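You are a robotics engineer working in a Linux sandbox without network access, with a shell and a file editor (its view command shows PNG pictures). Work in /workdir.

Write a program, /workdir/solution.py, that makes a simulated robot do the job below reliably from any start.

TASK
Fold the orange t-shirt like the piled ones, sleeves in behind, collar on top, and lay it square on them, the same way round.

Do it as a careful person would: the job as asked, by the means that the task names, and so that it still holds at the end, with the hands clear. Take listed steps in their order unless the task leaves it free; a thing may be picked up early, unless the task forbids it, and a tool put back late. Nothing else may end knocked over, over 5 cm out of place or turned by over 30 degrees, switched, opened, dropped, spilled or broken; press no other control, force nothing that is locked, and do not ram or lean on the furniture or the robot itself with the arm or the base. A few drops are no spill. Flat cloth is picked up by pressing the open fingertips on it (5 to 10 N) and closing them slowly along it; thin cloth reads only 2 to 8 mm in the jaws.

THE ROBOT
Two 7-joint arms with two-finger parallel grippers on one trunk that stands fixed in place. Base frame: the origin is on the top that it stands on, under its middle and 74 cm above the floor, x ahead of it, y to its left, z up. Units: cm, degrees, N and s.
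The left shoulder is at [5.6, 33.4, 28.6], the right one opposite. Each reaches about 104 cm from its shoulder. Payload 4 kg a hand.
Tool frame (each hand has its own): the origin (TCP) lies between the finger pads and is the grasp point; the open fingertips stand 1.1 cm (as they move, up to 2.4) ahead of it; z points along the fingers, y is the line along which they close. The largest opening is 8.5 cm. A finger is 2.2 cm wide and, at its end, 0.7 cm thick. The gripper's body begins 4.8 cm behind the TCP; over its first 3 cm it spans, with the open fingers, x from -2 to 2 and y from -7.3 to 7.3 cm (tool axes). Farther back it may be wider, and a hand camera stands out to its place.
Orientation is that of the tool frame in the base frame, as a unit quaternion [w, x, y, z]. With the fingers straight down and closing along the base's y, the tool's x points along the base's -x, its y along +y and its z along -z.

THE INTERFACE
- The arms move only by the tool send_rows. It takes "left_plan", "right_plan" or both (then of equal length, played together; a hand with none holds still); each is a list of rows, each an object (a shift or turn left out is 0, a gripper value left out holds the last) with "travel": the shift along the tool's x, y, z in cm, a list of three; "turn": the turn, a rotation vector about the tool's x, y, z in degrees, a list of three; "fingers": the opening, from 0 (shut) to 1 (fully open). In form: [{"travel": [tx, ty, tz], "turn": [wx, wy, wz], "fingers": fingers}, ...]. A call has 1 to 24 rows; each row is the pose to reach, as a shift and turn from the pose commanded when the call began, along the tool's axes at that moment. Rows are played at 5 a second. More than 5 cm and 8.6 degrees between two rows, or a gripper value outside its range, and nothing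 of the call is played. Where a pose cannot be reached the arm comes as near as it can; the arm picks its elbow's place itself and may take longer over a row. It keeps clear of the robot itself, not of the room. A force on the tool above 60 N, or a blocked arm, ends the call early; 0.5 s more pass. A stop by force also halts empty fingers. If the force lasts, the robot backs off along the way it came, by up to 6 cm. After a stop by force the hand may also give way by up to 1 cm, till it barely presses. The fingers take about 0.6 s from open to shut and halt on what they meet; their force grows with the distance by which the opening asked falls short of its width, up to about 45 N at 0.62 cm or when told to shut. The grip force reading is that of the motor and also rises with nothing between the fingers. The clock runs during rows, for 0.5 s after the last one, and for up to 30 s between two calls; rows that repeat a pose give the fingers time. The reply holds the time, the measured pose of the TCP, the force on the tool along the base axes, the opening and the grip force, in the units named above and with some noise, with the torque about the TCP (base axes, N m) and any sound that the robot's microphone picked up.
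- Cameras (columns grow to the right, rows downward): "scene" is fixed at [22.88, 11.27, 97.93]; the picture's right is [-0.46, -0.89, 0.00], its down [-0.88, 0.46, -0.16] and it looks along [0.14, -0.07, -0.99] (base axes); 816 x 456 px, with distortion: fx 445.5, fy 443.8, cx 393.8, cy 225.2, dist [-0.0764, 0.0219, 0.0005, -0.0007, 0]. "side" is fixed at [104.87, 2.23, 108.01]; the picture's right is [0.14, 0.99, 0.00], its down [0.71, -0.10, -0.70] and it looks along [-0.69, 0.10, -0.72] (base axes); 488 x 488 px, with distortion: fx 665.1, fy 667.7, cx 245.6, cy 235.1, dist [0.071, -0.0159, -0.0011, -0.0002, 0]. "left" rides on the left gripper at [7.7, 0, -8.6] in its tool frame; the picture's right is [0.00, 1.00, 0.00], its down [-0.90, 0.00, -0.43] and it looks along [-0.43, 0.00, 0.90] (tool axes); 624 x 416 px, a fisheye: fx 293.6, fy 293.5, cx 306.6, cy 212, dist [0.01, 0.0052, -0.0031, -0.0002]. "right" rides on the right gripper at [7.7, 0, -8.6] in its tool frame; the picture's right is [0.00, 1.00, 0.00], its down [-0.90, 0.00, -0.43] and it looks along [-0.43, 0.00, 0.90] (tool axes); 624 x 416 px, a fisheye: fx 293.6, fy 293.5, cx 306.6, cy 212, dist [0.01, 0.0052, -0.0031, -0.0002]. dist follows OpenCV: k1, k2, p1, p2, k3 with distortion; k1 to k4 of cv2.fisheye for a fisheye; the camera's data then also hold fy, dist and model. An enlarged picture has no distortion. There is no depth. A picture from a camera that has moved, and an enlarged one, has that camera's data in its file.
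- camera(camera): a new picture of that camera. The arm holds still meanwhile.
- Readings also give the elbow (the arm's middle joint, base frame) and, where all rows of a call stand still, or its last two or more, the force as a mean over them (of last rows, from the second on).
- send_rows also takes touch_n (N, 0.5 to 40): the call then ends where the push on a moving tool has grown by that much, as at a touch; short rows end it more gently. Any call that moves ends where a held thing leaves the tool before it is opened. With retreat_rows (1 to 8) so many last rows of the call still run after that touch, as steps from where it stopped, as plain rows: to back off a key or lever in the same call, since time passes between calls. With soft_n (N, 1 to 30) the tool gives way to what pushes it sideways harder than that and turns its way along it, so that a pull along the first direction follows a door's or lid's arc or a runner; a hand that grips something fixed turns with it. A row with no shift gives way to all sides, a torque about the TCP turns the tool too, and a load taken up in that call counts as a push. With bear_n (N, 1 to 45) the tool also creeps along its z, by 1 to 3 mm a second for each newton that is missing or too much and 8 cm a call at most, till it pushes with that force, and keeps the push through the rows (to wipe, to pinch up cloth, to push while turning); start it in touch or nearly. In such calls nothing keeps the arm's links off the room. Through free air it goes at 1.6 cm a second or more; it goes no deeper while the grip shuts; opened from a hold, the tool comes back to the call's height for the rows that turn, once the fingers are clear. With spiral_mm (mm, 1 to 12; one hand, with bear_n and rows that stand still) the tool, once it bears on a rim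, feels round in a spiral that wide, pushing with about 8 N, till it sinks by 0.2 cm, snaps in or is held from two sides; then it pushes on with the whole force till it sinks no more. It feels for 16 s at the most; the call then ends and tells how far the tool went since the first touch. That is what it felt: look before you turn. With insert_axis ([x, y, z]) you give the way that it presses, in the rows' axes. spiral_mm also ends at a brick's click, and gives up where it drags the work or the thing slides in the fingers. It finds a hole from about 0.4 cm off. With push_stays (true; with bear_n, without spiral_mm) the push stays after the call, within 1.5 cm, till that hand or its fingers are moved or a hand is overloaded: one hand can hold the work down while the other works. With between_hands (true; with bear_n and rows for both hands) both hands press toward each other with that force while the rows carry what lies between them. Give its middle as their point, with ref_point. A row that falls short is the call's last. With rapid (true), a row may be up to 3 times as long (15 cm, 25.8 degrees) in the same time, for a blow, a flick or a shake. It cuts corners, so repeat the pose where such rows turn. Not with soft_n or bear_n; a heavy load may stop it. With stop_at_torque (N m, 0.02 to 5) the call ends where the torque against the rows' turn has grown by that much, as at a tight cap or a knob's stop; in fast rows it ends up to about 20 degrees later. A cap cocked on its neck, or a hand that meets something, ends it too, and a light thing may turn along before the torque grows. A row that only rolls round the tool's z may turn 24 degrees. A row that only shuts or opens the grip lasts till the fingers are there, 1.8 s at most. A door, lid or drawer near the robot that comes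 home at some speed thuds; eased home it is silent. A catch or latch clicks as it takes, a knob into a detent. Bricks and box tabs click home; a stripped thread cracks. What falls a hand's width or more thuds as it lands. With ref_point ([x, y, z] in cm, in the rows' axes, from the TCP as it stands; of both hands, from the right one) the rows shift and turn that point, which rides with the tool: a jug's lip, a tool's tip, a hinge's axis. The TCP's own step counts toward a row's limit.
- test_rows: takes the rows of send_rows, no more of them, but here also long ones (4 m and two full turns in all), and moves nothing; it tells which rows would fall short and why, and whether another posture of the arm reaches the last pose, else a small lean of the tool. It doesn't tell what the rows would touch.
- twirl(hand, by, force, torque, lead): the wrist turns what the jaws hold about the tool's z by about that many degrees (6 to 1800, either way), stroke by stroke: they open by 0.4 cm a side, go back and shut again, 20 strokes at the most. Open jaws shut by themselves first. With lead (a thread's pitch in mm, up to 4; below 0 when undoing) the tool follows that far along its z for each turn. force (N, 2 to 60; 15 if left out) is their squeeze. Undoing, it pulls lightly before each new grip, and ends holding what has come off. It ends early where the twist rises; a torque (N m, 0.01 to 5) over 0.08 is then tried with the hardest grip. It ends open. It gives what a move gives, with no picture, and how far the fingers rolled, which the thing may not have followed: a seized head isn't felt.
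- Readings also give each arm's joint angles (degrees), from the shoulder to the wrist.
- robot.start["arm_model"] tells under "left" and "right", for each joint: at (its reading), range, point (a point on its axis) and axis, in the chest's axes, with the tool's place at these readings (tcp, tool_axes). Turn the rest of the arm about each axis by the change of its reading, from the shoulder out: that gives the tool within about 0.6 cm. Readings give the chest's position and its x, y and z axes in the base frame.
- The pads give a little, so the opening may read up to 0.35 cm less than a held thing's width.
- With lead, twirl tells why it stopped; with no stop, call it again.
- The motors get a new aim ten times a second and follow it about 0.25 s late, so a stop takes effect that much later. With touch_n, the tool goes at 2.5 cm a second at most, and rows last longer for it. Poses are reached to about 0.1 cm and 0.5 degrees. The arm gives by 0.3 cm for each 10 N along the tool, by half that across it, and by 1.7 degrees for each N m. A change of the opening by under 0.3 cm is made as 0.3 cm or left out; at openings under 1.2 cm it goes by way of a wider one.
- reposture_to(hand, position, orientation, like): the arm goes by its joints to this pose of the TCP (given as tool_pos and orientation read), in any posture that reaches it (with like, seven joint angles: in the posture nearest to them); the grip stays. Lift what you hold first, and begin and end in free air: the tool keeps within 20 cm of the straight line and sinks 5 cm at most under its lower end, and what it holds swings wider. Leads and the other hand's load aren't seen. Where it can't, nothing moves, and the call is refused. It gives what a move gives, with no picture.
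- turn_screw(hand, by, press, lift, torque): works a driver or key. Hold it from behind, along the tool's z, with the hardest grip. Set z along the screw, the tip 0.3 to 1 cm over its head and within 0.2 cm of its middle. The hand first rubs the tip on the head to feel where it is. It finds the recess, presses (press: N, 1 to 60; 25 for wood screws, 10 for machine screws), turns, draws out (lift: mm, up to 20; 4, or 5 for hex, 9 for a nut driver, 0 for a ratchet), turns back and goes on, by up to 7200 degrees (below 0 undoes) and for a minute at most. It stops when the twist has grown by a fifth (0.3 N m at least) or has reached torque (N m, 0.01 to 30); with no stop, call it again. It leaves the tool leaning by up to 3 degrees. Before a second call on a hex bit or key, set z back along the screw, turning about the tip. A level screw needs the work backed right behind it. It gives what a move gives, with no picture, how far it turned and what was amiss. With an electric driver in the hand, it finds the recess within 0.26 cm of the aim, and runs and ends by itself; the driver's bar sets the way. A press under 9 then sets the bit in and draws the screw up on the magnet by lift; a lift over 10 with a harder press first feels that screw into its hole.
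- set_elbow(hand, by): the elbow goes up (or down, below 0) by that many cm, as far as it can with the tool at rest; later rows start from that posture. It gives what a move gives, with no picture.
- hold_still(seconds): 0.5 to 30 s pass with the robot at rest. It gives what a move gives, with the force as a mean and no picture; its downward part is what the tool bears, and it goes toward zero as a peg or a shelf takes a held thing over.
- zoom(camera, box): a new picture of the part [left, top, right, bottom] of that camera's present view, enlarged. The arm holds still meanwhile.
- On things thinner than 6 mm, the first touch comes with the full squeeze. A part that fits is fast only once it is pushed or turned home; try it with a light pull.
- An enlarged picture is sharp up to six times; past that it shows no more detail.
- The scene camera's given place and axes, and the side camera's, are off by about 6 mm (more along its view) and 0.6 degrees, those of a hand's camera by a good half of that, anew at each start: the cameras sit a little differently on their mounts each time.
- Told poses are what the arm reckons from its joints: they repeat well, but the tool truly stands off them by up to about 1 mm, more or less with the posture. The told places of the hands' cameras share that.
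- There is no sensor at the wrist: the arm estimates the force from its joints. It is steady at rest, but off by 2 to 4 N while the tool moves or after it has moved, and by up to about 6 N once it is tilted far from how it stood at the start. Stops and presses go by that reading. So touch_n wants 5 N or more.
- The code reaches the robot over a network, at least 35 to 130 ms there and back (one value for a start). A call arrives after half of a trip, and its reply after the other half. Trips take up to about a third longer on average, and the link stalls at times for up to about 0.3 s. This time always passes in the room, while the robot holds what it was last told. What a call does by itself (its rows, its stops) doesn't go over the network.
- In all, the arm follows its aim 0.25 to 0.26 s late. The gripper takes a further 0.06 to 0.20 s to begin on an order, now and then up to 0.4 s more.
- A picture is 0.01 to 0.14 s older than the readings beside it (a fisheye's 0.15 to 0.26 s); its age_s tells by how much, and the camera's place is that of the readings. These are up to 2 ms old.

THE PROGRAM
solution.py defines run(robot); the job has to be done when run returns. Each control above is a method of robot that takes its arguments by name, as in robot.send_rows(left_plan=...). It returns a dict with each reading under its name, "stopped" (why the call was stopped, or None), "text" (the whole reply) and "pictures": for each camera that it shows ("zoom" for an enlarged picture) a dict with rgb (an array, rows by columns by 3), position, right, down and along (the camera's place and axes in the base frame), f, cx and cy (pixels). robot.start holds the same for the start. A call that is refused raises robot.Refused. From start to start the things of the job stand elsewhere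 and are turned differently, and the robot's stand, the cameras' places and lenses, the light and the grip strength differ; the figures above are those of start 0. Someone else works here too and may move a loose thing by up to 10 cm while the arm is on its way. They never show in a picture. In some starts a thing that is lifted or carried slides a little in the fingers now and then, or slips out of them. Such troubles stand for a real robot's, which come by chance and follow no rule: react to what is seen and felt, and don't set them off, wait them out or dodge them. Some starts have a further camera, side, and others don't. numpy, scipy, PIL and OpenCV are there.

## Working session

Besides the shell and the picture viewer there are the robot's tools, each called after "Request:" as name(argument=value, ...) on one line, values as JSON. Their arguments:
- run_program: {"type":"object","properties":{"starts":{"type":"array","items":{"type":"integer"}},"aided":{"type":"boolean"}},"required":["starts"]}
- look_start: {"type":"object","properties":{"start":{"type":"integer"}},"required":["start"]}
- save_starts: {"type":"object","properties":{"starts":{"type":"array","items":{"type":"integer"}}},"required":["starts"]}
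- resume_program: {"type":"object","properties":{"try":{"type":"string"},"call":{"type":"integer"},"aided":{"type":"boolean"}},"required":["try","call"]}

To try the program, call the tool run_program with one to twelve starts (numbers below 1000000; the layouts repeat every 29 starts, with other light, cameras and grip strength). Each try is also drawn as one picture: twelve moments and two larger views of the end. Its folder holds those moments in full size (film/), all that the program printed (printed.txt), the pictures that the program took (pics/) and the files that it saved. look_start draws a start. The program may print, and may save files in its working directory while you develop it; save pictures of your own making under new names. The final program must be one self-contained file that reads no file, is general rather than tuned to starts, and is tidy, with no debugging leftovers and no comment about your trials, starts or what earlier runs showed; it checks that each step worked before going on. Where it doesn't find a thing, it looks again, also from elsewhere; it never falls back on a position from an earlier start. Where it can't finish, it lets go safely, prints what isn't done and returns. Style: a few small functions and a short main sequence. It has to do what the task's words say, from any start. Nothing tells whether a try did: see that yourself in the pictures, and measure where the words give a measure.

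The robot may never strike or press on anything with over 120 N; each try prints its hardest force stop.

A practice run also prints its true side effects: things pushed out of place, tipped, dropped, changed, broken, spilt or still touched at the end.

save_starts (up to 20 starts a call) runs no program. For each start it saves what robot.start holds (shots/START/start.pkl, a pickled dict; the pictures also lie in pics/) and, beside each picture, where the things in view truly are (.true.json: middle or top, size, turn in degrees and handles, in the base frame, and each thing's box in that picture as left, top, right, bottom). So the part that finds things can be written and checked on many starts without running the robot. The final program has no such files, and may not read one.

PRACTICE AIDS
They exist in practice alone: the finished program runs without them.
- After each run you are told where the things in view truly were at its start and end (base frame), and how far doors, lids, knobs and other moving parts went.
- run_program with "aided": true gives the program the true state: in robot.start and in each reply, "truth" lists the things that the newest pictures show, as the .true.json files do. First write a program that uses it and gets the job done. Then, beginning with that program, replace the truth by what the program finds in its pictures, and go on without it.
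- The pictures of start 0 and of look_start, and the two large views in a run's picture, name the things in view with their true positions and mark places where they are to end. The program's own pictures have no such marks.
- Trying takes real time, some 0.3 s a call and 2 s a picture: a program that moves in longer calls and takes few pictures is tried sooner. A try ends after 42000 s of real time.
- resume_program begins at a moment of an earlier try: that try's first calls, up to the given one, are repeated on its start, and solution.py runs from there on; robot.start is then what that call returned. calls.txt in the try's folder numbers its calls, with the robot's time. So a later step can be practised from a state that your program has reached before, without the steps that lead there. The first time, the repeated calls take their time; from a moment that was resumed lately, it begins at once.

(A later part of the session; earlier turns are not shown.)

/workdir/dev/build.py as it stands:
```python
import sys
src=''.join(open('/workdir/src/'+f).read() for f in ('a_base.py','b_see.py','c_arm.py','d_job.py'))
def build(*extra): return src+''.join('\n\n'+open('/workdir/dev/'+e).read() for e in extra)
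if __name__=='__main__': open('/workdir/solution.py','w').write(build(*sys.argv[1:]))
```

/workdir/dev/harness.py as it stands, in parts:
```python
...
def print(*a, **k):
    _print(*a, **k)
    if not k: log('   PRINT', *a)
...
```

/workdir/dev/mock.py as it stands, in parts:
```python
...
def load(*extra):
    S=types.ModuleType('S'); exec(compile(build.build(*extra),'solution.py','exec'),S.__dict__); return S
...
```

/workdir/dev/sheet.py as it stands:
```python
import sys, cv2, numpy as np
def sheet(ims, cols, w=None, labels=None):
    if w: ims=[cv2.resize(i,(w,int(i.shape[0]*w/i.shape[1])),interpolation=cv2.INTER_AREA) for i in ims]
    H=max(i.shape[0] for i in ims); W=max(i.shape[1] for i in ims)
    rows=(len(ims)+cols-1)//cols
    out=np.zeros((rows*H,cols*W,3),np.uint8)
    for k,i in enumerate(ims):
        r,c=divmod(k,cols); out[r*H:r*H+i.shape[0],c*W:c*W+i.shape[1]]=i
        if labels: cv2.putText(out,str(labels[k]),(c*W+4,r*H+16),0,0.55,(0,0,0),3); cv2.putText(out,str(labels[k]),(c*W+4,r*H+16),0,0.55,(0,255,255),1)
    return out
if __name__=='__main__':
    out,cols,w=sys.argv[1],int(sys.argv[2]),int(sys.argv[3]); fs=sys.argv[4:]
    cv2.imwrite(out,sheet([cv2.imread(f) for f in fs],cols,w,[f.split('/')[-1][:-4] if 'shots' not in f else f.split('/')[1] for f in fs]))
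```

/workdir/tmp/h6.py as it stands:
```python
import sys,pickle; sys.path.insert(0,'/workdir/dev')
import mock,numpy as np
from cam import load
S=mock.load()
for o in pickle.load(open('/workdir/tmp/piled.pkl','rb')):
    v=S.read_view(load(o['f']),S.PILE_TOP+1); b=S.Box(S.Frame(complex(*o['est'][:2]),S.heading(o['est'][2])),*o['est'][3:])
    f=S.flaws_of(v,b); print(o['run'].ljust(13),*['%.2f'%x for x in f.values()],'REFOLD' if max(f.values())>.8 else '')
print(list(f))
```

```bash
cd /workdir && python3 dev/build.py && python3 tmp/f10.py 020 && python3 tmp/h6.py && python3 tmp/f2.py 020
```

```text
31
021_start437  0.67 0.37 0.44 0.43 0.56 0.24 0.59 0.00 
021_start437  0.54 0.42 0.35 0.24 0.48 0.19 0.48 0.00 
021_start439  0.53 0.45 0.27 0.49 0.43 0.38 0.73 0.00 
021_start439  0.33 0.32 0.45 0.35 0.52 0.58 0.78 0.00 
021_start440  0.56 0.36 0.65 0.25 0.60 0.17 0.10 0.00 
021_start440  0.56 0.48 0.65 0.22 0.61 0.41 0.27 0.00 
021_start445  0.68 0.69 0.58 0.34 0.63 0.18 0.65 0.00 
021_start445  0.58 0.45 0.32 0.33 0.43 0.18 0.39 0.00 
021_start455  0.56 0.89 0.80 0.42 0.70 0.30 1.27 0.00 REFOLD
021_start462  0.57 0.64 0.36 0.25 0.45 0.19 0.51 0.00 
022_start493  0.38 0.47 0.36 0.34 0.46 0.43 0.42 0.00 
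022_start494  0.26 0.13 0.36 0.20 0.50 0.16 0.08 0.00 
022_start496  0.44 0.62 0.49 0.23 0.58 0.21 0.25 0.00 
022_start499  0.71 0.60 0.79 0.21 0.65 0.63 0.14 0.00 
022_start500  0.23 0.41 0.42 0.34 0.59 0.23 0.22 0.00 
022_start502  0.44 0.58 0.47 0.22 0.51 0.19 0.03 0.00 
022_start508  0.51 0.67 0.53 1.17 0.67 0.35 0.33 0.00 REFOLD
022_start511  0.34 0.45 0.32 0.36 0.45 0.20 0.00 0.00 
022_start518  0.36 0.16 0.50 0.23 0.40 0.22 0.21 0.00 
023_start526  0.47 0.38 0.50 0.46 0.57 0.43 0.35 0.00 
023_start528  0.19 0.15 0.22 0.71 0.42 0.24 0.20 0.00 
023_start534  0.90 1.21 0.44 0.19 0.66 0.35 0.86 0.00 REFOLD
023_start537  0.60 0.59 0.84 1.35 0.62 0.23 0.38 0.00 REFOLD
023_start538  0.60 1.04 0.80 0.52 0.63 0.16 0.27 0.00 REFOLD
023_start542  0.38 0.26 0.33 0.22 0.40 0.22 0.02 0.00 
023_start543  0.68 0.84 0.55 0.49 0.53 0.20 0.31 0.00 REFOLD
023_start543  0.38 0.54 0.99 0.48 0.74 0.28 0.02 0.00 REFOLD
023_start545  0.72 0.88 0.88 0.64 0.72 0.38 0.07 0.00 REFOLD
023_start547  0.38 0.33 0.44 0.25 0.51 0.16 0.09 0.00 
023_start548  0.71 0.93 0.51 1.01 0.50 0.18 0.42 0.00 REFOLD
023_start550  0.58 0.71 0.79 0.52 0.65 0.17 0.85 0.00 REFOLD
['its edges are off those of the pile', 'its size is not that of the others', 'something sticks out', 'it is not smooth', 'it is not square', 'its front and collar do not show on top', 'its collar is off the middle', 'the pile shows beside it']
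021_start437  est -0.4  0.7 -1.0 | top  9.1 bottom -11.8 | top L 10.4 R  -8.0 bottom L  9.0 R  -7.2 | neck  9.6  2.6 rel  1.4 z 8.2 pile -166 strip 43.2 19.6
021_start437  est -0.4  0.7 -0.3 | top  9.3 bottom -11.4 | top L  9.9 R  -8.2 bottom L 10.0 R  -8.4 | neck 10.0  2.0 rel  1.2 z 8.2 pile -166 strip 43.4 19.7
021_start439  est -0.4  0.2 -0.6 | top 10.3 bottom -11.1 | top L  7.6 R  -7.9 bottom L  9.1 R  -7.5 | neck  9.8  2.7 rel  2.9 z 9.0 pile  165 strip 42.4 19.0
021_start439  est -0.4  0.2  0.4 | top 10.0 bottom -11.2 | top L  9.8 R  -5.8 bottom L  8.3 R  -7.5 | neck 10.6 -0.7 rel -2.6 z 9.5 pile  165 strip 42.6 17.9
021_start440  est -0.9 -0.2  0.6 | top  8.0 bottom -12.4 | top L  8.8 R -10.0 bottom L  9.0 R  -8.7 | neck  8.9 -0.3 rel  0.3 z 7.8 pile -172 strip 42.8 19.6
021_start440  est -0.9 -0.1 -0.3 | top  8.0 bottom -11.9 | top L  9.9 R  -8.4 bottom L  9.3 R  -8.5 | neck  8.1  1.5 rel  0.7 z 8.2 pile -172 strip 42.2 19.2
021_start445  est -0.5 -0.0  0.4 | top  9.5 bottom -11.3 | top L 10.5 R  -8.1 bottom L  8.5 R  -9.3 | neck 10.2 -1.1 rel -2.2 z 8.3 pile  122 strip 42.4 20.8
021_start445  est -0.6  0.0  0.2 | top  8.4 bottom -11.7 | top L  9.7 R  -9.9 bottom L  8.8 R  -9.7 | neck  9.6 -1.0 rel -0.9 z 8.5 pile  122 strip 43.1 19.9
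021_start455  est -0.2  0.1  0.6 | top  8.7 bottom -11.8 | top L 10.5 R -10.0 bottom L  9.1 R  -8.7 | neck 10.4 -3.1 rel -3.3 z 8.5 pile  174 strip 43.0 19.7
021_start455  est -0.5 -0.2  1.3 | top  9.2 bottom -11.3 | top L 10.0 R  -8.0 bottom L  8.0 R  -8.2 | neck 10.8  2.0 rel  1.0 z 9.6 pile  174 strip 43.1 18.3
021_start462  est -0.3 -0.1  1.7 | top  9.1 bottom -11.8 | top L  9.4 R -10.7 bottom L  8.0 R  -9.6 | neck 10.1  0.5 rel  1.2 z 7.7 pile -156 strip 43.5 19.2
022_start493  est -0.3 -0.3  0.0 | top 10.5 bottom -10.6 | top L  8.0 R  -6.5 bottom L  7.6 R  -9.4 | neck 11.2 -0.3 rel -1.0 z 8.6 pile  119 strip 41.9 19.6
022_start494  est  0.4 -0.3 -0.2 | top 10.2 bottom  -9.9 | top L  8.8 R  -8.9 bottom L  7.9 R  -8.6 | neck 10.1 -0.1 rel  0.0 z 8.4 pile  155 strip 42.8 19.3
022_start496  est -0.6 -0.1 -0.4 | top  9.6 bottom -10.5 | top L  8.5 R  -9.9 bottom L  7.8 R  -9.0 | neck 10.5 -1.0 rel -0.3 z 8.4 pile  149 strip 42.5 18.2
022_start499  est -0.4  0.6 -0.5 | top  8.5 bottom -10.8 | top L 11.6 R  -7.1 bottom L  8.7 R  -8.0 | neck 11.0  1.5 rel -0.8 z 9.3 pile -161 strip 43.4 18.8
022_start500  est  0.1 -0.6  0.2 | top  9.6 bottom -11.1 | top L  7.6 R  -9.4 bottom L  8.6 R  -9.2 | neck  9.7 -1.0 rel -0.1 z 8.3 pile  123 strip 42.8 19.5
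022_start502  est -0.0  1.2 -0.4 | top  9.3 bottom -11.4 | top L 10.2 R  -7.4 bottom L  9.1 R  -8.3 | neck  9.8  0.4 rel -1.0 z 8.2 pile   24 strip 44.0 19.0
022_start508  est -0.3  0.4  0.6 | top  8.3 bottom -10.3 | top L 11.1 R  -9.5 bottom L  8.3 R  -8.3 | neck 10.6 -0.2 rel -0.9 z 8.8 pile  149 strip 42.0 18.8
022_start511  est -0.5 -0.0  0.3 | top 10.0 bottom -11.4 | top L  8.3 R  -9.7 bottom L  7.7 R  -9.2 | neck 10.6 -0.4 rel  0.3 z 8.3 pile  176 strip 43.2 20.5
022_start518  est -0.3 -0.2  3.0 | top 10.5 bottom -10.9 | top L 10.2 R  -8.2 bottom L  8.0 R  -9.3 | neck 11.3  0.6 rel -0.4 z 8.4 pile  177 strip 43.0 20.0
023_start526  est -0.1 -0.1  1.7 | top  9.8 bottom -10.1 | top L 10.7 R  -8.9 bottom L  7.9 R  -8.3 | neck 11.9  1.0 rel  0.1 z 8.7 pile  164 strip 42.7 19.5
023_start528  est -0.8 -0.3  0.4 | top  9.3 bottom -11.5 | top L  8.1 R  -9.2 bottom L  7.8 R  -8.8 | neck  9.6 -0.5 rel  0.0 z 8.5 pile -162 strip 43.3 18.8
023_start534  est -0.2  0.1  0.4 | top 11.1 bottom -10.4 | top L  7.2 R  -9.6 bottom L  9.1 R  -7.3 | neck 11.8 -2.6 rel -1.4 z 8.6 pile   15 strip 41.8 20.2
023_start537  est -0.4  0.5 -0.4 | top  8.8 bottom -10.8 | top L  8.3 R  -9.6 bottom L  8.9 R  -8.3 | neck  9.3 -0.1 rel  0.5 z 9.2 pile  149 strip 42.2 19.1
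023_start538  est -0.0 -0.4  0.4 | top 10.4 bottom -10.3 | top L  9.7 R  -8.2 bottom L  9.4 R  -9.6 | neck 11.0  0.1 rel -0.7 z 8.1 pile  106 strip 41.2 20.3
023_start542  est  0.1 -0.7  3.0 | top 10.5 bottom -10.5 | top L  9.7 R  -8.7 bottom L  7.6 R  -9.6 | neck 11.4 -0.0 rel -0.5 z 8.3 pile  177 strip 42.6 19.9
023_start543  est -0.4  0.8 -1.0 | top  9.5 bottom -11.1 | top L  9.0 R -10.1 bottom L  9.4 R  -7.6 | neck 10.0 -0.3 rel  0.2 z 8.2 pile -179 strip 43.0 19.8
023_start543  est -0.3  0.6  1.0 | top  9.2 bottom -10.3 | top L  8.9 R  -9.0 bottom L  8.4 R  -7.0 | neck 10.5 -0.3 rel -0.2 z 9.5 pile  179 strip 40.0 18.6
023_start545  est -0.3 -0.1  0.3 | top 10.2 bottom -10.2 | top L 11.6 R  -5.0 bottom L  9.0 R  -9.4 | neck 10.9  0.6 rel -2.7 z 8.8 pile  151 strip 41.9 18.9
023_start547  est -0.6 -0.5  0.5 | top  9.7 bottom -10.3 | top L  8.1 R  -9.5 bottom L  7.8 R  -8.5 | neck 10.3 -0.7 rel -0.0 z 9.0 pile  178 strip 42.8 18.0
023_start548  est -0.4 -0.1 -0.0 | top  9.9 bottom -10.1 | top L  9.1 R  -9.6 bottom L  9.3 R  -9.7 | neck 10.6  0.3 rel  0.6 z 8.4 pile  154 strip 43.9 20.5
023_start550  est -0.5  0.1  1.2 | top 10.0 bottom -11.0 | top L  8.6 R  -9.3 bottom L  7.4 R  -9.1 | neck 10.5 -1.4 rel -1.0 z 8.8 pile  118 strip 43.4 18.9
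[ -0.4   0.1   0.4   9.5 -11.    9.4  -8.7   8.5  -8.6  10.3   0.   -0.3
   8.6]
[0.3 0.4 0.9 0.8 0.6 1.1 1.3 0.7 0.8 0.8 1.3 1.3 0.5]
```

View /workdir/tmp/a.png

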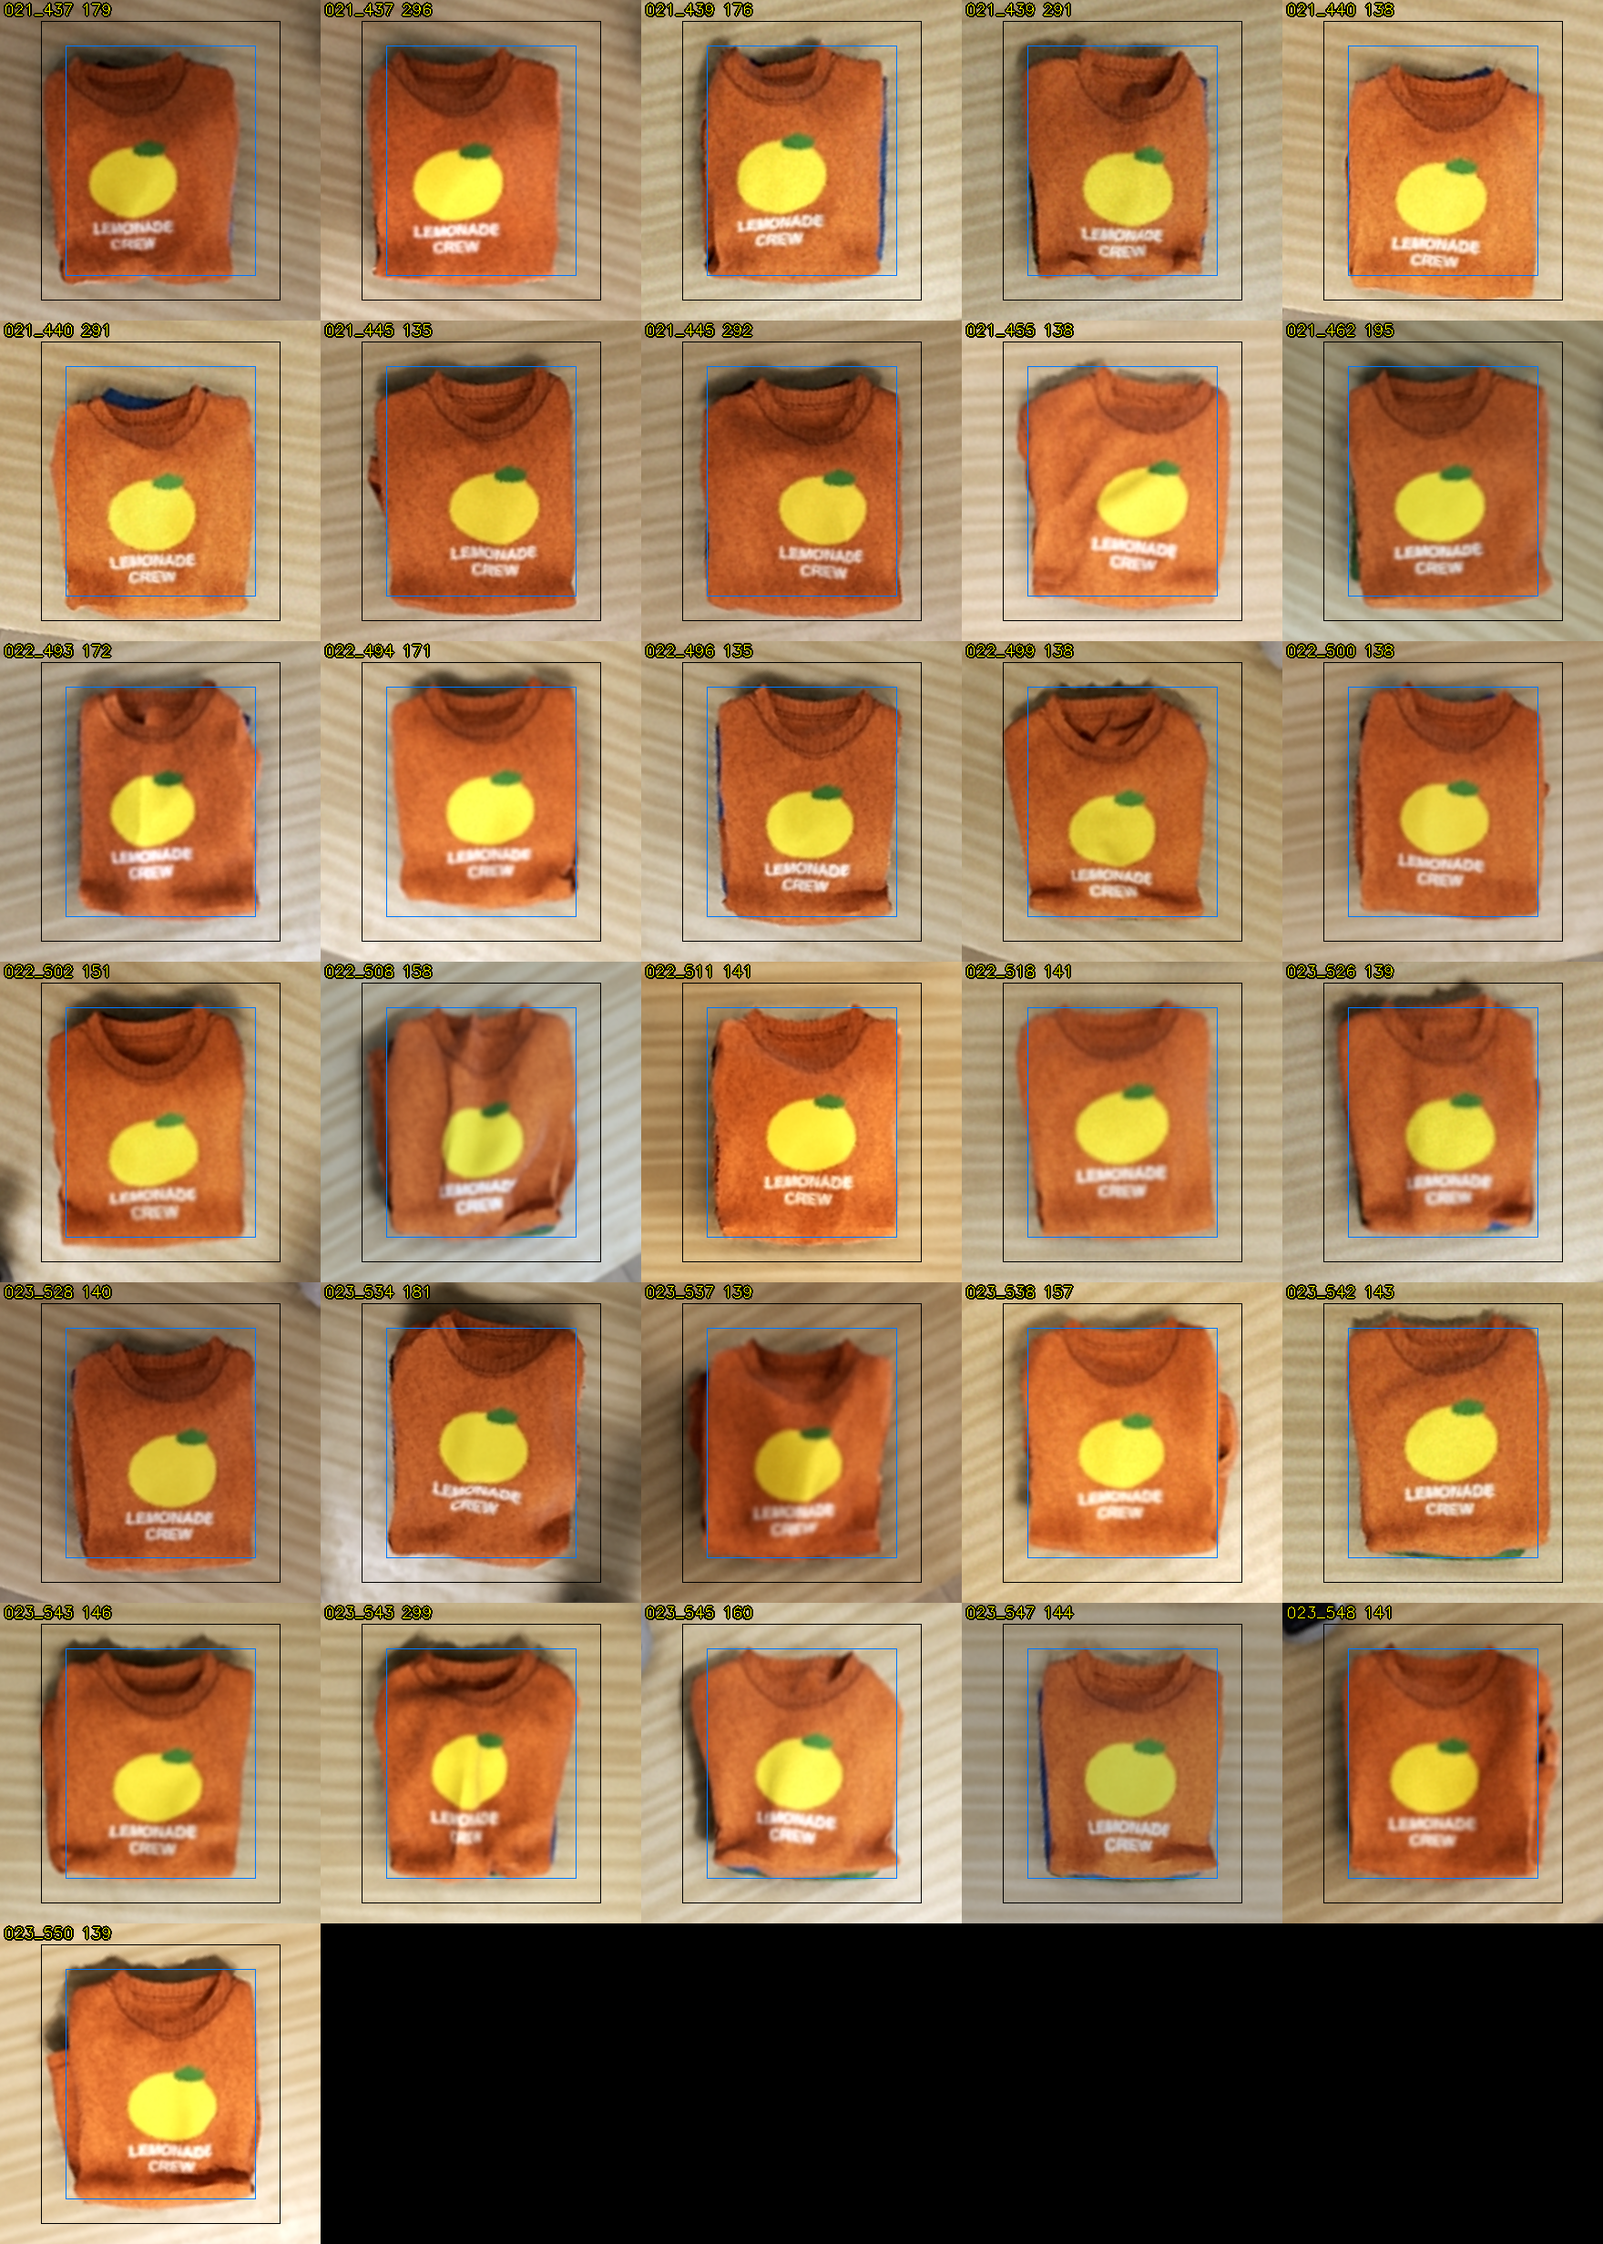

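```bash
cd /workdir && python3 - <<'E'
import pickle
P=pickle.load(open('tmp/piled.pkl','rb'))
import pprint
pprint.pprint(P[-1]['T'],width=200)
for o in P:
    t=o['T']['orange']; print(o['run'],t.get('size'),t.get('yaw'),o['T']['blue'].get('size'),o['T']['blue'].get('yaw'),t.get('top_z'))
E
cat dev/fin.py; cat runs/023_start550/printed.txt | tail -30
```

```text
{'blue': {'centre': [46.0, 27.8, 3.1], 'foot_top_z': [2.1, 4.2], 'name': 'folded blue t-shirt', 'size': [18.9, 22.9, 2.1], 'tilt': 0, 'yaw': 28.0},
 'green': {'centre': [46.9, 28.0, 1.0], 'foot_top_z': [-0.2, 2.2], 'name': 'folded green t-shirt', 'size': [18.9, 22.9, 2.1], 'tilt': 0, 'yaw': 26.0},
 'orange': {'centre': [47.3, 26.1, 5.7],
            'corners': [[33.9, 32.3, 4.8], [44.9, 14.1, 5.7], [58.9, 22.9, 6.0], [49.3, 41.3, 4.5]],
            'lies_open': 0.29,
            'name': 'orange t-shirt',
            'neck': [42.3, 37.7, 4.3],
            'own_corners': [[37.0, 27.3, 5.6], [48.1, 33.1, 4.7], [42.0, 28.6, 5.2], [47.3, 32.4, 4.5]],
            'top_z': 8.8}}
021_start437 None None [18.9, 22.9, 2.1] 104.0 8.2
021_start437 None None [18.9, 22.9, 2.1] 104.0 8.2
021_start439 None None [18.9, 22.9, 2.1] 75.0 9.0
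021_start439 None None [18.9, 22.9, 2.1] 75.0 9.5
021_start440 None None [18.9, 22.9, 2.1] 98.0 7.8
021_start440 None None [18.9, 22.9, 2.1] 98.0 8.2
021_start445 None None [18.9, 22.9, 2.1] 32.0 8.3
021_start445 None None [18.9, 22.9, 2.1] 32.0 8.5
021_start455 None None [18.9, 22.9, 2.1] 84.0 8.5
021_start462 None None [18.9, 22.9, 2.1] 114.0 7.7
022_start493 None None [18.9, 22.9, 2.1] 29.0 8.6
022_start494 None None [18.9, 22.9, 2.1] 65.0 8.4
022_start496 None None [18.9, 22.9, 2.1] 59.0 8.4
022_start499 None None [18.9, 22.9, 2.1] 109.0 9.3
022_start500 None None [18.9, 22.9, 2.1] 33.0 8.3
022_start502 None None [18.9, 22.9, 2.1] -66.0 8.2
022_start508 None None [18.9, 22.9, 2.1] 59.0 8.8
022_start511 None None [18.9, 22.9, 2.1] 86.0 8.3
022_start518 None None [18.9, 22.9, 2.1] 87.0 8.4
023_start526 None None [18.9, 22.9, 2.1] 74.0 8.7
023_start528 None None [18.9, 22.9, 2.1] 108.0 8.5
023_start534 None None [18.9, 22.9, 2.1] -75.0 8.6
023_start537 None None [18.9, 22.9, 2.1] 59.0 9.2
023_start538 None None [18.9, 22.9, 2.1] 16.0 8.1
023_start542 None None [18.9, 22.9, 2.1] 87.0 8.3
023_start543 None None [18.9, 22.9, 2.1] 91.0 8.2
023_start543 None None [18.9, 22.9, 2.1] 89.0 9.5
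023_start545 None None [18.9, 22.9, 2.1] 61.0 8.8
023_start547 None None [18.9, 22.9, 2.1] 88.0 9.0
023_start548 None None [18.9, 22.9, 2.1] 64.0 8.4
023_start550 None None [18.9, 22.9, 2.1] 28.0 8.8
import sys,glob,os,re,json; sys.path.insert(0,'/workdir/dev')
from cam import *; from sheet import sheet
heading=lambda d:np.exp(1j*np.radians(d))
def pile_of(run):
    i=int(run.split('start')[1])%29; b=[t for t in json.load(open(f'/workdir/shots/{i}/pics/000_scene.true.json'))['things'] if 'blue' in t['name']][0]
    return complex(*b['centre'][:2]),heading(b['yaw']+90)
def rect(p,o,a,z,S=11,half=17):
    g=(half-(np.arange(2*half*S)+.5)/S); W=o+a*(g[:,None]+1j*g[None]); uv=project(p,np.dstack([W.real,W.imag,np.full(W.shape,z)])).astype(np.float32)
    return cv2.remap(p['rgb'],uv[...,0],uv[...,1],cv2.INTER_CUBIC)[...,::-1].copy()
def boxes(im,S=11,half=17):
    for m,c in ((0,(255,120,0)),(2.5,(0,0,0))): cv2.rectangle(im,(round(S*(half-9.45-m)),round(S*(half-11.45-m))),(round(S*(half+9.45+m)),round(S*(half+11.45+m))),c,1)
    return im
def crop(p,c,r=20,N=374):
    u=project(p,np.array([c]))[0]; d=np.linalg.norm(np.array(c)-p['position']); k=r/d*p['f']; M=np.float32([[N/2/k,0,N/2-u[0]*N/2/k],[0,N/2/k,N/2-u[1]*N/2/k]]); return cv2.warpAffine(p['rgb'],M,(N,N),flags=cv2.INTER_CUBIC)[...,::-1].copy()
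if __name__=='__main__':
    ims=[];labs=[]
    for run in sys.argv[1:]:
        o,a=pile_of(run); F=[f for f in sorted(glob.glob(f'/workdir/runs/{run}/pics/*.png'))]; last=lambda pat,k=1:load([f for f in F if re.search(pat,f)][-k])
        ims+=[boxes(rect(last('left|right'),o,a,5.5)),crop(last('side',3),[o.real+10*a.real,o.imag+10*a.imag,16],24),crop(last('side',2),[o.real,o.imag,6]),crop(last('side'),[o.real,o.imag,6])]; labs+=[run,'','','']
    cv2.imwrite('/workdir/tmp/a.png',sheet(ims,4,None,labs))
The shirt lies folded on the pile.
```

```bash
cd /workdir && python3 dev/fin.py 023_start526 023_start528 023_start542 023_start547 023_start550; ls runs | awk -F_ '{print $1}' | uniq -c; ls dev tmp | head -150
```

```text
      1 003
      1 004
     12 005
      2 006
      6 008
      1 009
      1 010
     12 011
      6 012
      6 013
      6 014
      6 015
      6 016
      6 017
      6 018
      6 019
      1 020
      6 021
     12 022
     12 023
dev:
base0.py
base1.py
bench.py
brief.py
build.py
cam.py
cloth.py
e1.py
e2.py
e3.py
e4.py
edit.py
fin.py
harness.py
ideal.py
ids.py
ik.py
jit.py
kin.py
lg.py
mock.py
mock0.py
mock1.py
q.py
replay.py
rows.py
sheet.py
stories.py
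story.py
strips.py
tops.py
variants.py
world.py

tmp:
a.png
b.png
b1.py
b2.py
b3.py
b4.py
bg.sh
built.py
c1.py
c2.py
c3.py
c4.py
d_job_A.py
e.py
f1.py
f10.py
f11.py
f12.py
f13.py
f2.py
f3.py
f4.py
f5.py
f6.py
f7.py
f8.py
f9.py
film0.pkl
film1.pkl
film10.pkl
film11.pkl
film12.pkl
film13.pkl
film14.pkl
film15.pkl
film16.pkl
film17.pkl
film18.pkl
film19.pkl
film2.pkl
film20.pkl
film21.pkl
film22.pkl
film23.pkl
film24.pkl
film25.pkl
film26.pkl
film27.pkl
film28.pkl
film3.pkl
film4.pkl
film5.pkl
film6.pkl
film7.pkl
film8.pkl
film9.pkl
g1.py
g2.py
g3.py
g4.py
g5.py
h1.py
h2.py
h3.py
h4.py
h5.py
h6.py
h7.py
heap.pkl
heap_B10h19_0.pkl
heap_B10h19_1.pkl
heap_B10h19_2.pkl
heap_B10h19_3.pkl
heap_B13_1.pkl
heap_B13_3.pkl
heap_B14h20kindgridMUS04MUT09_1.pkl
heap_B14h20kindgridMUS04MUT09_3.pkl
heap_B22_0.pkl
heap_B22_2.pkl
heap_B7_0.pkl
heap_B7_2.pkl
heap_B8h255kindgrid_0.pkl
heap_B8h255kindgrid_2.pkl
ik2.py
k1.py
k10.py
k2.py
k2.txt
k3.py
k4.py
k5.py
k6.py
k7.py
k8.py
k9.py
log.txt
looks.pkl
looks2.pkl
m0.txt
m1.py
m1.txt
m2.py
m2.txt
m3.py
m4.py
m5.py
m6.py
mock0.png
mock1.png
mock10.png
mock11.png
mock12.png
mock16.png
mock17.png
```

View /workdir/tmp/a.png

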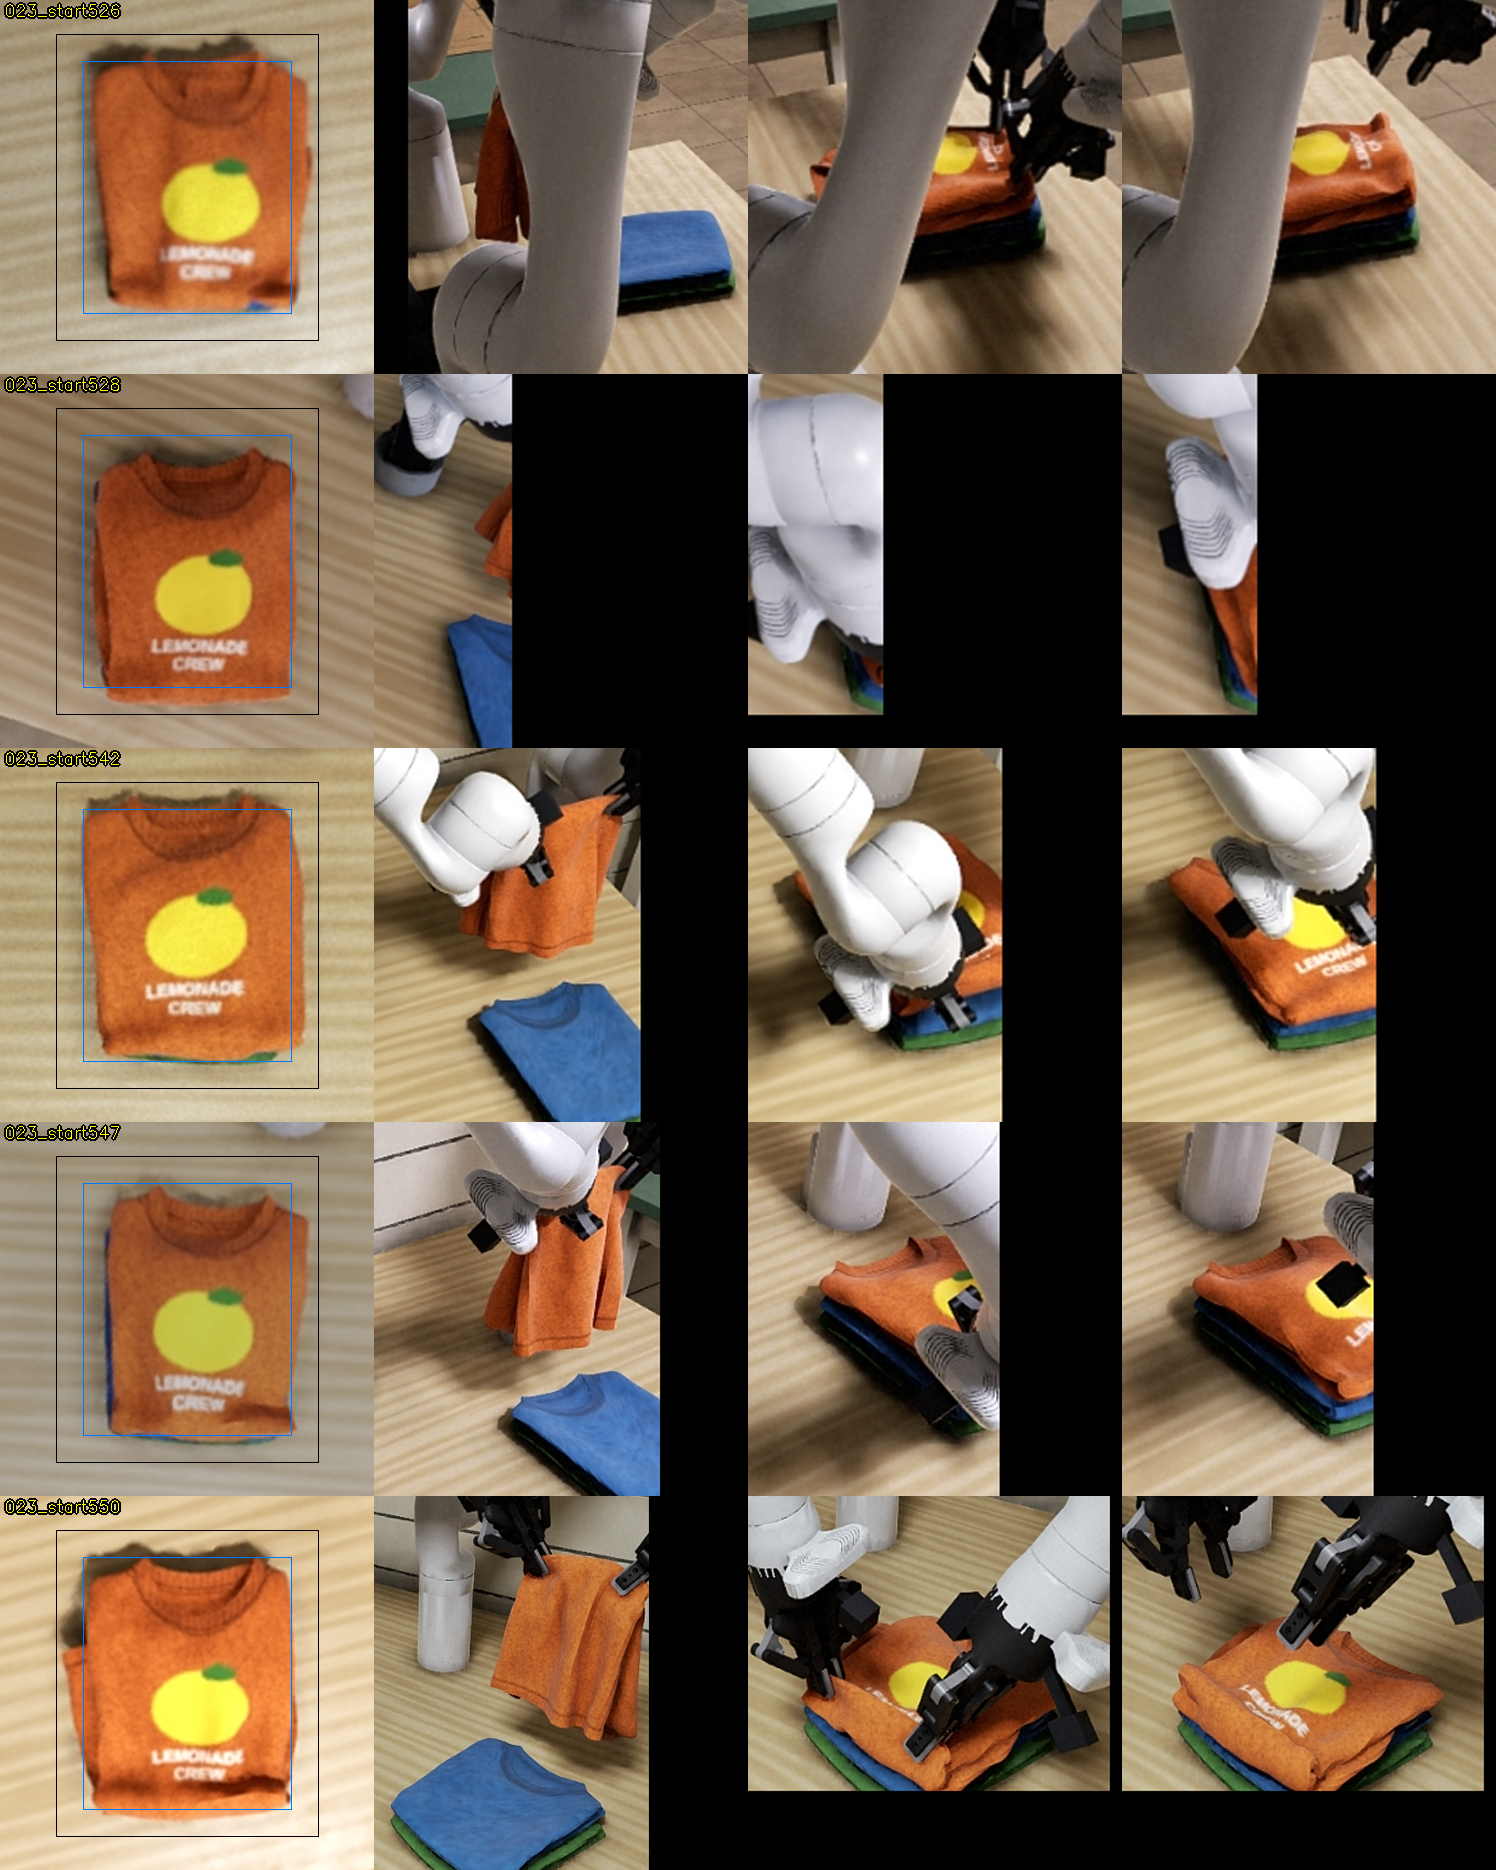

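```bash
cd /workdir && ls -d tmp/src_*; for d in tmp/src_b*; do echo "== $d"; grep -n -A14 '^def pile_up' $d/d_job.py | grep -n 'let_go'; grep -h '^LAST_STOP\|^SLACK' $d/d_job.py; grep -h 'stops = LAST_STOP' $d/d_job.py; done; ls runs/023_start550
```

```text
tmp/src_b10
tmp/src_b3
tmp/src_b4
tmp/src_b5
tmp/src_b6
tmp/src_b7
tmp/src_b8
tmp/src_b9
== tmp/src_b10
12:612-    let_go(rig, 0, 3.5)
SLACK, ROLL = 0.4, 12  # while it hangs the hands close in and roll inward, which keeps the tucked sides in
LAST_STOP = -8.7  # where along the pile the waist is set down
    stops = LAST_STOP + length * shares, PILE_TOP + length * shares + [3, 0, 1.2, 2.4]
== tmp/src_b3
== tmp/src_b4
13:506-    let_go(rig, 0, 3.5)
== tmp/src_b5
12:536-    let_go(rig, 0, 3.5)
SLACK, ROLL = 0.4, 12  # while it hangs the hands close in and roll inward, which keeps the tucked sides in
LAST_STOP = -9.5  # where along the pile the waist is set down
    stops = LAST_STOP + length * shares, PILE_TOP + length * shares + [3, 0, 1.2, 2.4]
== tmp/src_b6
12:564-    let_go(rig, 0, 3.5)
SLACK, ROLL = 0.4, 12  # while it hangs the hands close in and roll inward, which keeps the tucked sides in
LAST_STOP = -9.2  # where along the pile the waist is set down
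    stops = LAST_STOP + length * shares, PILE_TOP + length * shares + [3, 0, 1.2, 2.4]
== tmp/src_b7
12:582-    let_go(rig, 0, 3.5)
SLACK, ROLL = 0.4, 12  # while it hangs the hands close in and roll inward, which keeps the tucked sides in
LAST_STOP = -9.2  # where along the pile the waist is set down
    stops = LAST_STOP + length * shares, PILE_TOP + length * shares + [3, 0, 1.2, 2.4]
== tmp/src_b8
12:606-    let_go(rig, 0, 3.5)
SLACK, ROLL = 0.4, 12  # while it hangs the hands close in and roll inward, which keeps the tucked sides in
LAST_STOP = -9.2  # where along the pile the waist is set down
    stops = LAST_STOP + length * shares, PILE_TOP + length * shares + [3, 0, 1.2, 2.4]
== tmp/src_b9
12:612-    let_go(rig, 0, 3.5)
SLACK, ROLL = 0.4, 12  # while it hangs the hands close in and roll inward, which keeps the tucked sides in
LAST_STOP = -8.7  # where along the pile the waist is set down
    stops = LAST_STOP + length * shares, PILE_TOP + length * shares + [3, 0, 1.2, 2.4]
calls.txt
film
film.png
log.txt
pics
printed.txt
solution.py
```

```bash
cd /workdir && cat tmp/h1.py; python3 tmp/h1.py 2>&1 | tail -50; cat tmp/p1.py; cat tmp/v.py; cat dev/build.py
```

```text
import sys,pickle,re,ast; sys.path.insert(0,'/workdir/dev')
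import mock,numpy as np,cv2
from cam import load
from sheet import sheet
S=mock.load(); O=pickle.load(open('/workdir/tmp/piled.pkl','rb')); ims=[];labs=[];seen={}
for o in O:
    p=load(o['f']); im=S.from_above(p,S.PILE_TOP+1); v=S.read_view(p,S.PILE_TOP+1)
    fr=S.Frame(complex(*o['est'][:2]),S.heading(o['est'][2])); loc=fr.local(S.MAP)
    redness,yel,br=S.tints(im,0.35)
    plain=v.shirt&(redness>np.median(redness[v.shirt])-0.15)
    plain=S.morph(plain,cv2.MORPH_ERODE,1)&(np.abs(loc.real+1.5)<6)
    gx,gy=np.gradient(np.log(br+6),S.CELL); g=(gx+1j*gy)/fr.ahead
    a=np.abs(g)[plain]; b=np.abs(g.imag)[plain]
    k=seen[o['run']]=seen.get(o['run'],-1)+1
    L=[l for l in open('/workdir/runs/%s/log.txt'%o['run']) if 'pile_up/pile_up/carry' in l or 'fold_and_pile/pile_up/carry' in l]
    P=[np.array(ast.literal_eval(x)) for x in re.findall(r'\| [lr] (\S+)',L[k])]
    ln=[complex(*q[4:])/fr.ahead for q in P]
    print('%-13s n%4d rms %.3f p90 %.3f | across rms %.3f p90 %.3f | d %.1f pitch %4.0f %4.0f roll %4.0f %4.0f'%(o['run'],plain.sum(),np.sqrt((a**2).mean()),np.percentile(a,90),np.sqrt((b**2).mean()),np.percentile(b,90),np.hypot(*(P[0]-P[1])[:2]),ln[0].real,ln[1].real,ln[0].imag,ln[1].imag),re.findall(r' w(\d\.\d+)',L[k]))
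021_start437  n1279 rms 0.079 p90 0.131 | across rms 0.052 p90 0.090 | d 11.3 pitch   24   -0 roll   10  -20 ['0.72', '0.64']
021_start437  n1362 rms 0.060 p90 0.096 | across rms 0.029 p90 0.049 | d 12.1 pitch   24    0 roll   10  -20 ['0.6', '0.68']
021_start439  n1142 rms 0.065 p90 0.073 | across rms 0.058 p90 0.059 | d 10.6 pitch    0   36 roll   10  -20 ['0.59', '0.43']
021_start439  n1235 rms 0.072 p90 0.102 | across rms 0.042 p90 0.070 | d 9.8 pitch    0   24 roll   20  -20 ['0.37', '0.43']
021_start440  n1695 rms 0.063 p90 0.080 | across rms 0.030 p90 0.049 | d 11.8 pitch   -0   12 roll   -0  -30 ['0.71', '0.65']
021_start440  n1724 rms 0.064 p90 0.067 | across rms 0.027 p90 0.040 | d 12.0 pitch   24   -0 roll   10  -20 ['0.68', '0.65']
021_start445  n1502 rms 0.075 p90 0.104 | across rms 0.041 p90 0.061 | d 11.4 pitch  -12   12 roll   10  -20 ['0.6', '0.47']
021_start445  n1664 rms 0.100 p90 0.174 | across rms 0.039 p90 0.062 | d 12.6 pitch  -12    0 roll   10  -20 ['0.68', '0.65']
021_start455  n1589 rms 0.062 p90 0.104 | across rms 0.050 p90 0.086 | d 12.1 pitch    0   24 roll   10  -30 ['0.76', '0.43']
021_start462  n1478 rms 0.057 p90 0.077 | across rms 0.030 p90 0.052 | d 11.9 pitch   24  -12 roll   -0  -30 ['0.61', '0.64']
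022_start493  n1058 rms 0.069 p90 0.105 | across rms 0.041 p90 0.069 | d 11.4 pitch  -12   12 roll   10  -20 ['0.74', '0.39']
022_start494  n1170 rms 0.060 p90 0.080 | across rms 0.023 p90 0.035 | d 11.3 pitch  -12    0 roll   20  -20 ['0.68', '0.65']
022_start496  n1022 rms 0.044 p90 0.061 | across rms 0.027 p90 0.044 | d 10.3 pitch  -12    0 roll   21  -20 ['0.68', '0.65']
022_start499  n1508 rms 0.066 p90 0.095 | across rms 0.026 p90 0.038 | d 11.1 pitch   24  -12 roll   10  -20 ['0.36', '0.65']
022_start500  n1389 rms 0.056 p90 0.084 | across rms 0.041 p90 0.049 | d 11.8 pitch  -48    0 roll   10  -20 ['0.72', '0.72']
022_start502  n1555 rms 0.076 p90 0.098 | across rms 0.026 p90 0.040 | d 11.9 pitch  -48  -24 roll  -30   10 ['0.52', '0.64']
022_start508  n1697 rms 0.152 p90 0.255 | across rms 0.140 p90 0.219 | d 10.6 pitch  -36   48 roll   40   20 ['0.37', '0.55']
022_start511  n1082 rms 0.052 p90 0.070 | across rms 0.043 p90 0.054 | d 11.7 pitch    0   12 roll   10  -30 ['0.68', '0.65']
022_start518  n1006 rms 0.040 p90 0.066 | across rms 0.027 p90 0.042 | d 11.0 pitch   12   12 roll   10  -30 ['0.72', '0.64']
023_start526  n1213 rms 0.071 p90 0.119 | across rms 0.055 p90 0.097 | d 10.1 pitch   12   24 roll   30  -20 ['0.4', '0.72']
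023_start528  n1276 rms 0.099 p90 0.140 | across rms 0.085 p90 0.083 | d 10.7 pitch   12   -0 roll   10  -30 ['0.65', '0.65']
023_start534  n 893 rms 0.036 p90 0.049 | across rms 0.022 p90 0.036 | d 11.4 pitch   12  -24 roll    0   30 ['0.64', '0.69']
023_start537  n1372 rms 0.172 p90 0.236 | across rms 0.162 p90 0.198 | d 11.1 pitch  -36   36 roll   40   20 ['0.48', '0.68']
023_start538  n1667 rms 0.071 p90 0.079 | across rms 0.063 p90 0.073 | d 12.2 pitch  -12    0 roll   10   -0 ['0.76', '0.64']
023_start542  n1199 rms 0.043 p90 0.072 | across rms 0.026 p90 0.042 | d 11.6 pitch    0   12 roll   10  -30 ['0.59', '0.68']
023_start543  n1594 rms 0.079 p90 0.127 | across rms 0.059 p90 0.080 | d 12.0 pitch   12   12 roll   30  -20 ['0.67', '0.65']
023_start543  n1247 rms 0.082 p90 0.131 | across rms 0.057 p90 0.098 | d 9.8 pitch   12   12 roll   30  -10 ['0.67', '0.6']
023_start545  n1471 rms 0.098 p90 0.165 | across rms 0.077 p90 0.120 | d 11.4 pitch   12  -12 roll   30  -10 ['0.44', '0.6']
023_start547  n 951 rms 0.055 p90 0.066 | across rms 0.031 p90 0.058 | d 9.8 pitch   -0   24 roll   10  -30 ['0.63', '0.4']
023_start548  n1556 rms 0.131 p90 0.184 | across rms 0.121 p90 0.174 | d 12.3 pitch    0   48 roll   -0  -20 ['0.68', '0.65']
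023_start550  n1631 rms 0.075 p90 0.123 | across rms 0.062 p90 0.100 | d 10.9 pitch  -24   12 roll   20  -10 ['0.69', '0.64']
"""Piling plans of the best few folding sites on every layout, with posture between the stops."""
import sys,inspect; sys.path.insert(0,'/workdir/dev'); sys.path.insert(0,'/workdir/tmp')
from n1 import *
from multiprocessing import Pool
def fine(w,n=6): t=np.linspace(0,len(w)-1,n*(len(w)-1)+1); return np.array([np.interp(t,np.arange(len(w)),c) for c in w.T]).T
def job(i):
    sc=scene(i); T,c=sc.folding; out='%d %s pile %s %.0f:'%(i,STAND[i],np.round(sc.pile.frame.origin),S.bearing(sc.pile.frame.ahead))
    for j in np.argsort(c)[:3]:
        f=S.Frame(T.origin[j,0],T.ahead[j,0]); p,w=S.plan_piling(sc.pile.frame,S.Frame(f.world(S.WAIST),f.ahead),S.STRIP-S.WAIST_INSET); out+=' | %.0f p%.0f'%(c[j],p)
        B={}
        for h in w:
            e,b=S.posture(h,fine(w[h])); B[h]=b; wr=S.place_of(b[:,6])-S.BASE[h]; out+=' %s%.0f/%.0f r%.0f b%.0f'%(h[0],e[::6].max(),e.max(),np.abs(wr).min(),np.abs(S.bearing(wr)).max())
        out+=' g%.0f'%S.gaps(B['left'],B['right']).diagonal().min()
    return out
if __name__=='__main__':
    with Pool(2) as p:
        for o in p.imap(job,[int(a) for a in sys.argv[1:]] or range(29)): print(o,flush=True)
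import sys; sys.path.insert(0,'/workdir/dev'); from variants import write
write({},int(sys.argv[1]),''.join(a+'\n' for a in sys.argv[2:]))
import sys
src=''.join(open('/workdir/src/'+f).read() for f in ('a_base.py','b_see.py','c_arm.py','d_job.py'))
def build(*extra): return src+''.join('\n\n'+open('/workdir/dev/'+e).read() for e in extra)
if __name__=='__main__': open('/workdir/solution.py','w').write(build(*sys.argv[1:]))
```

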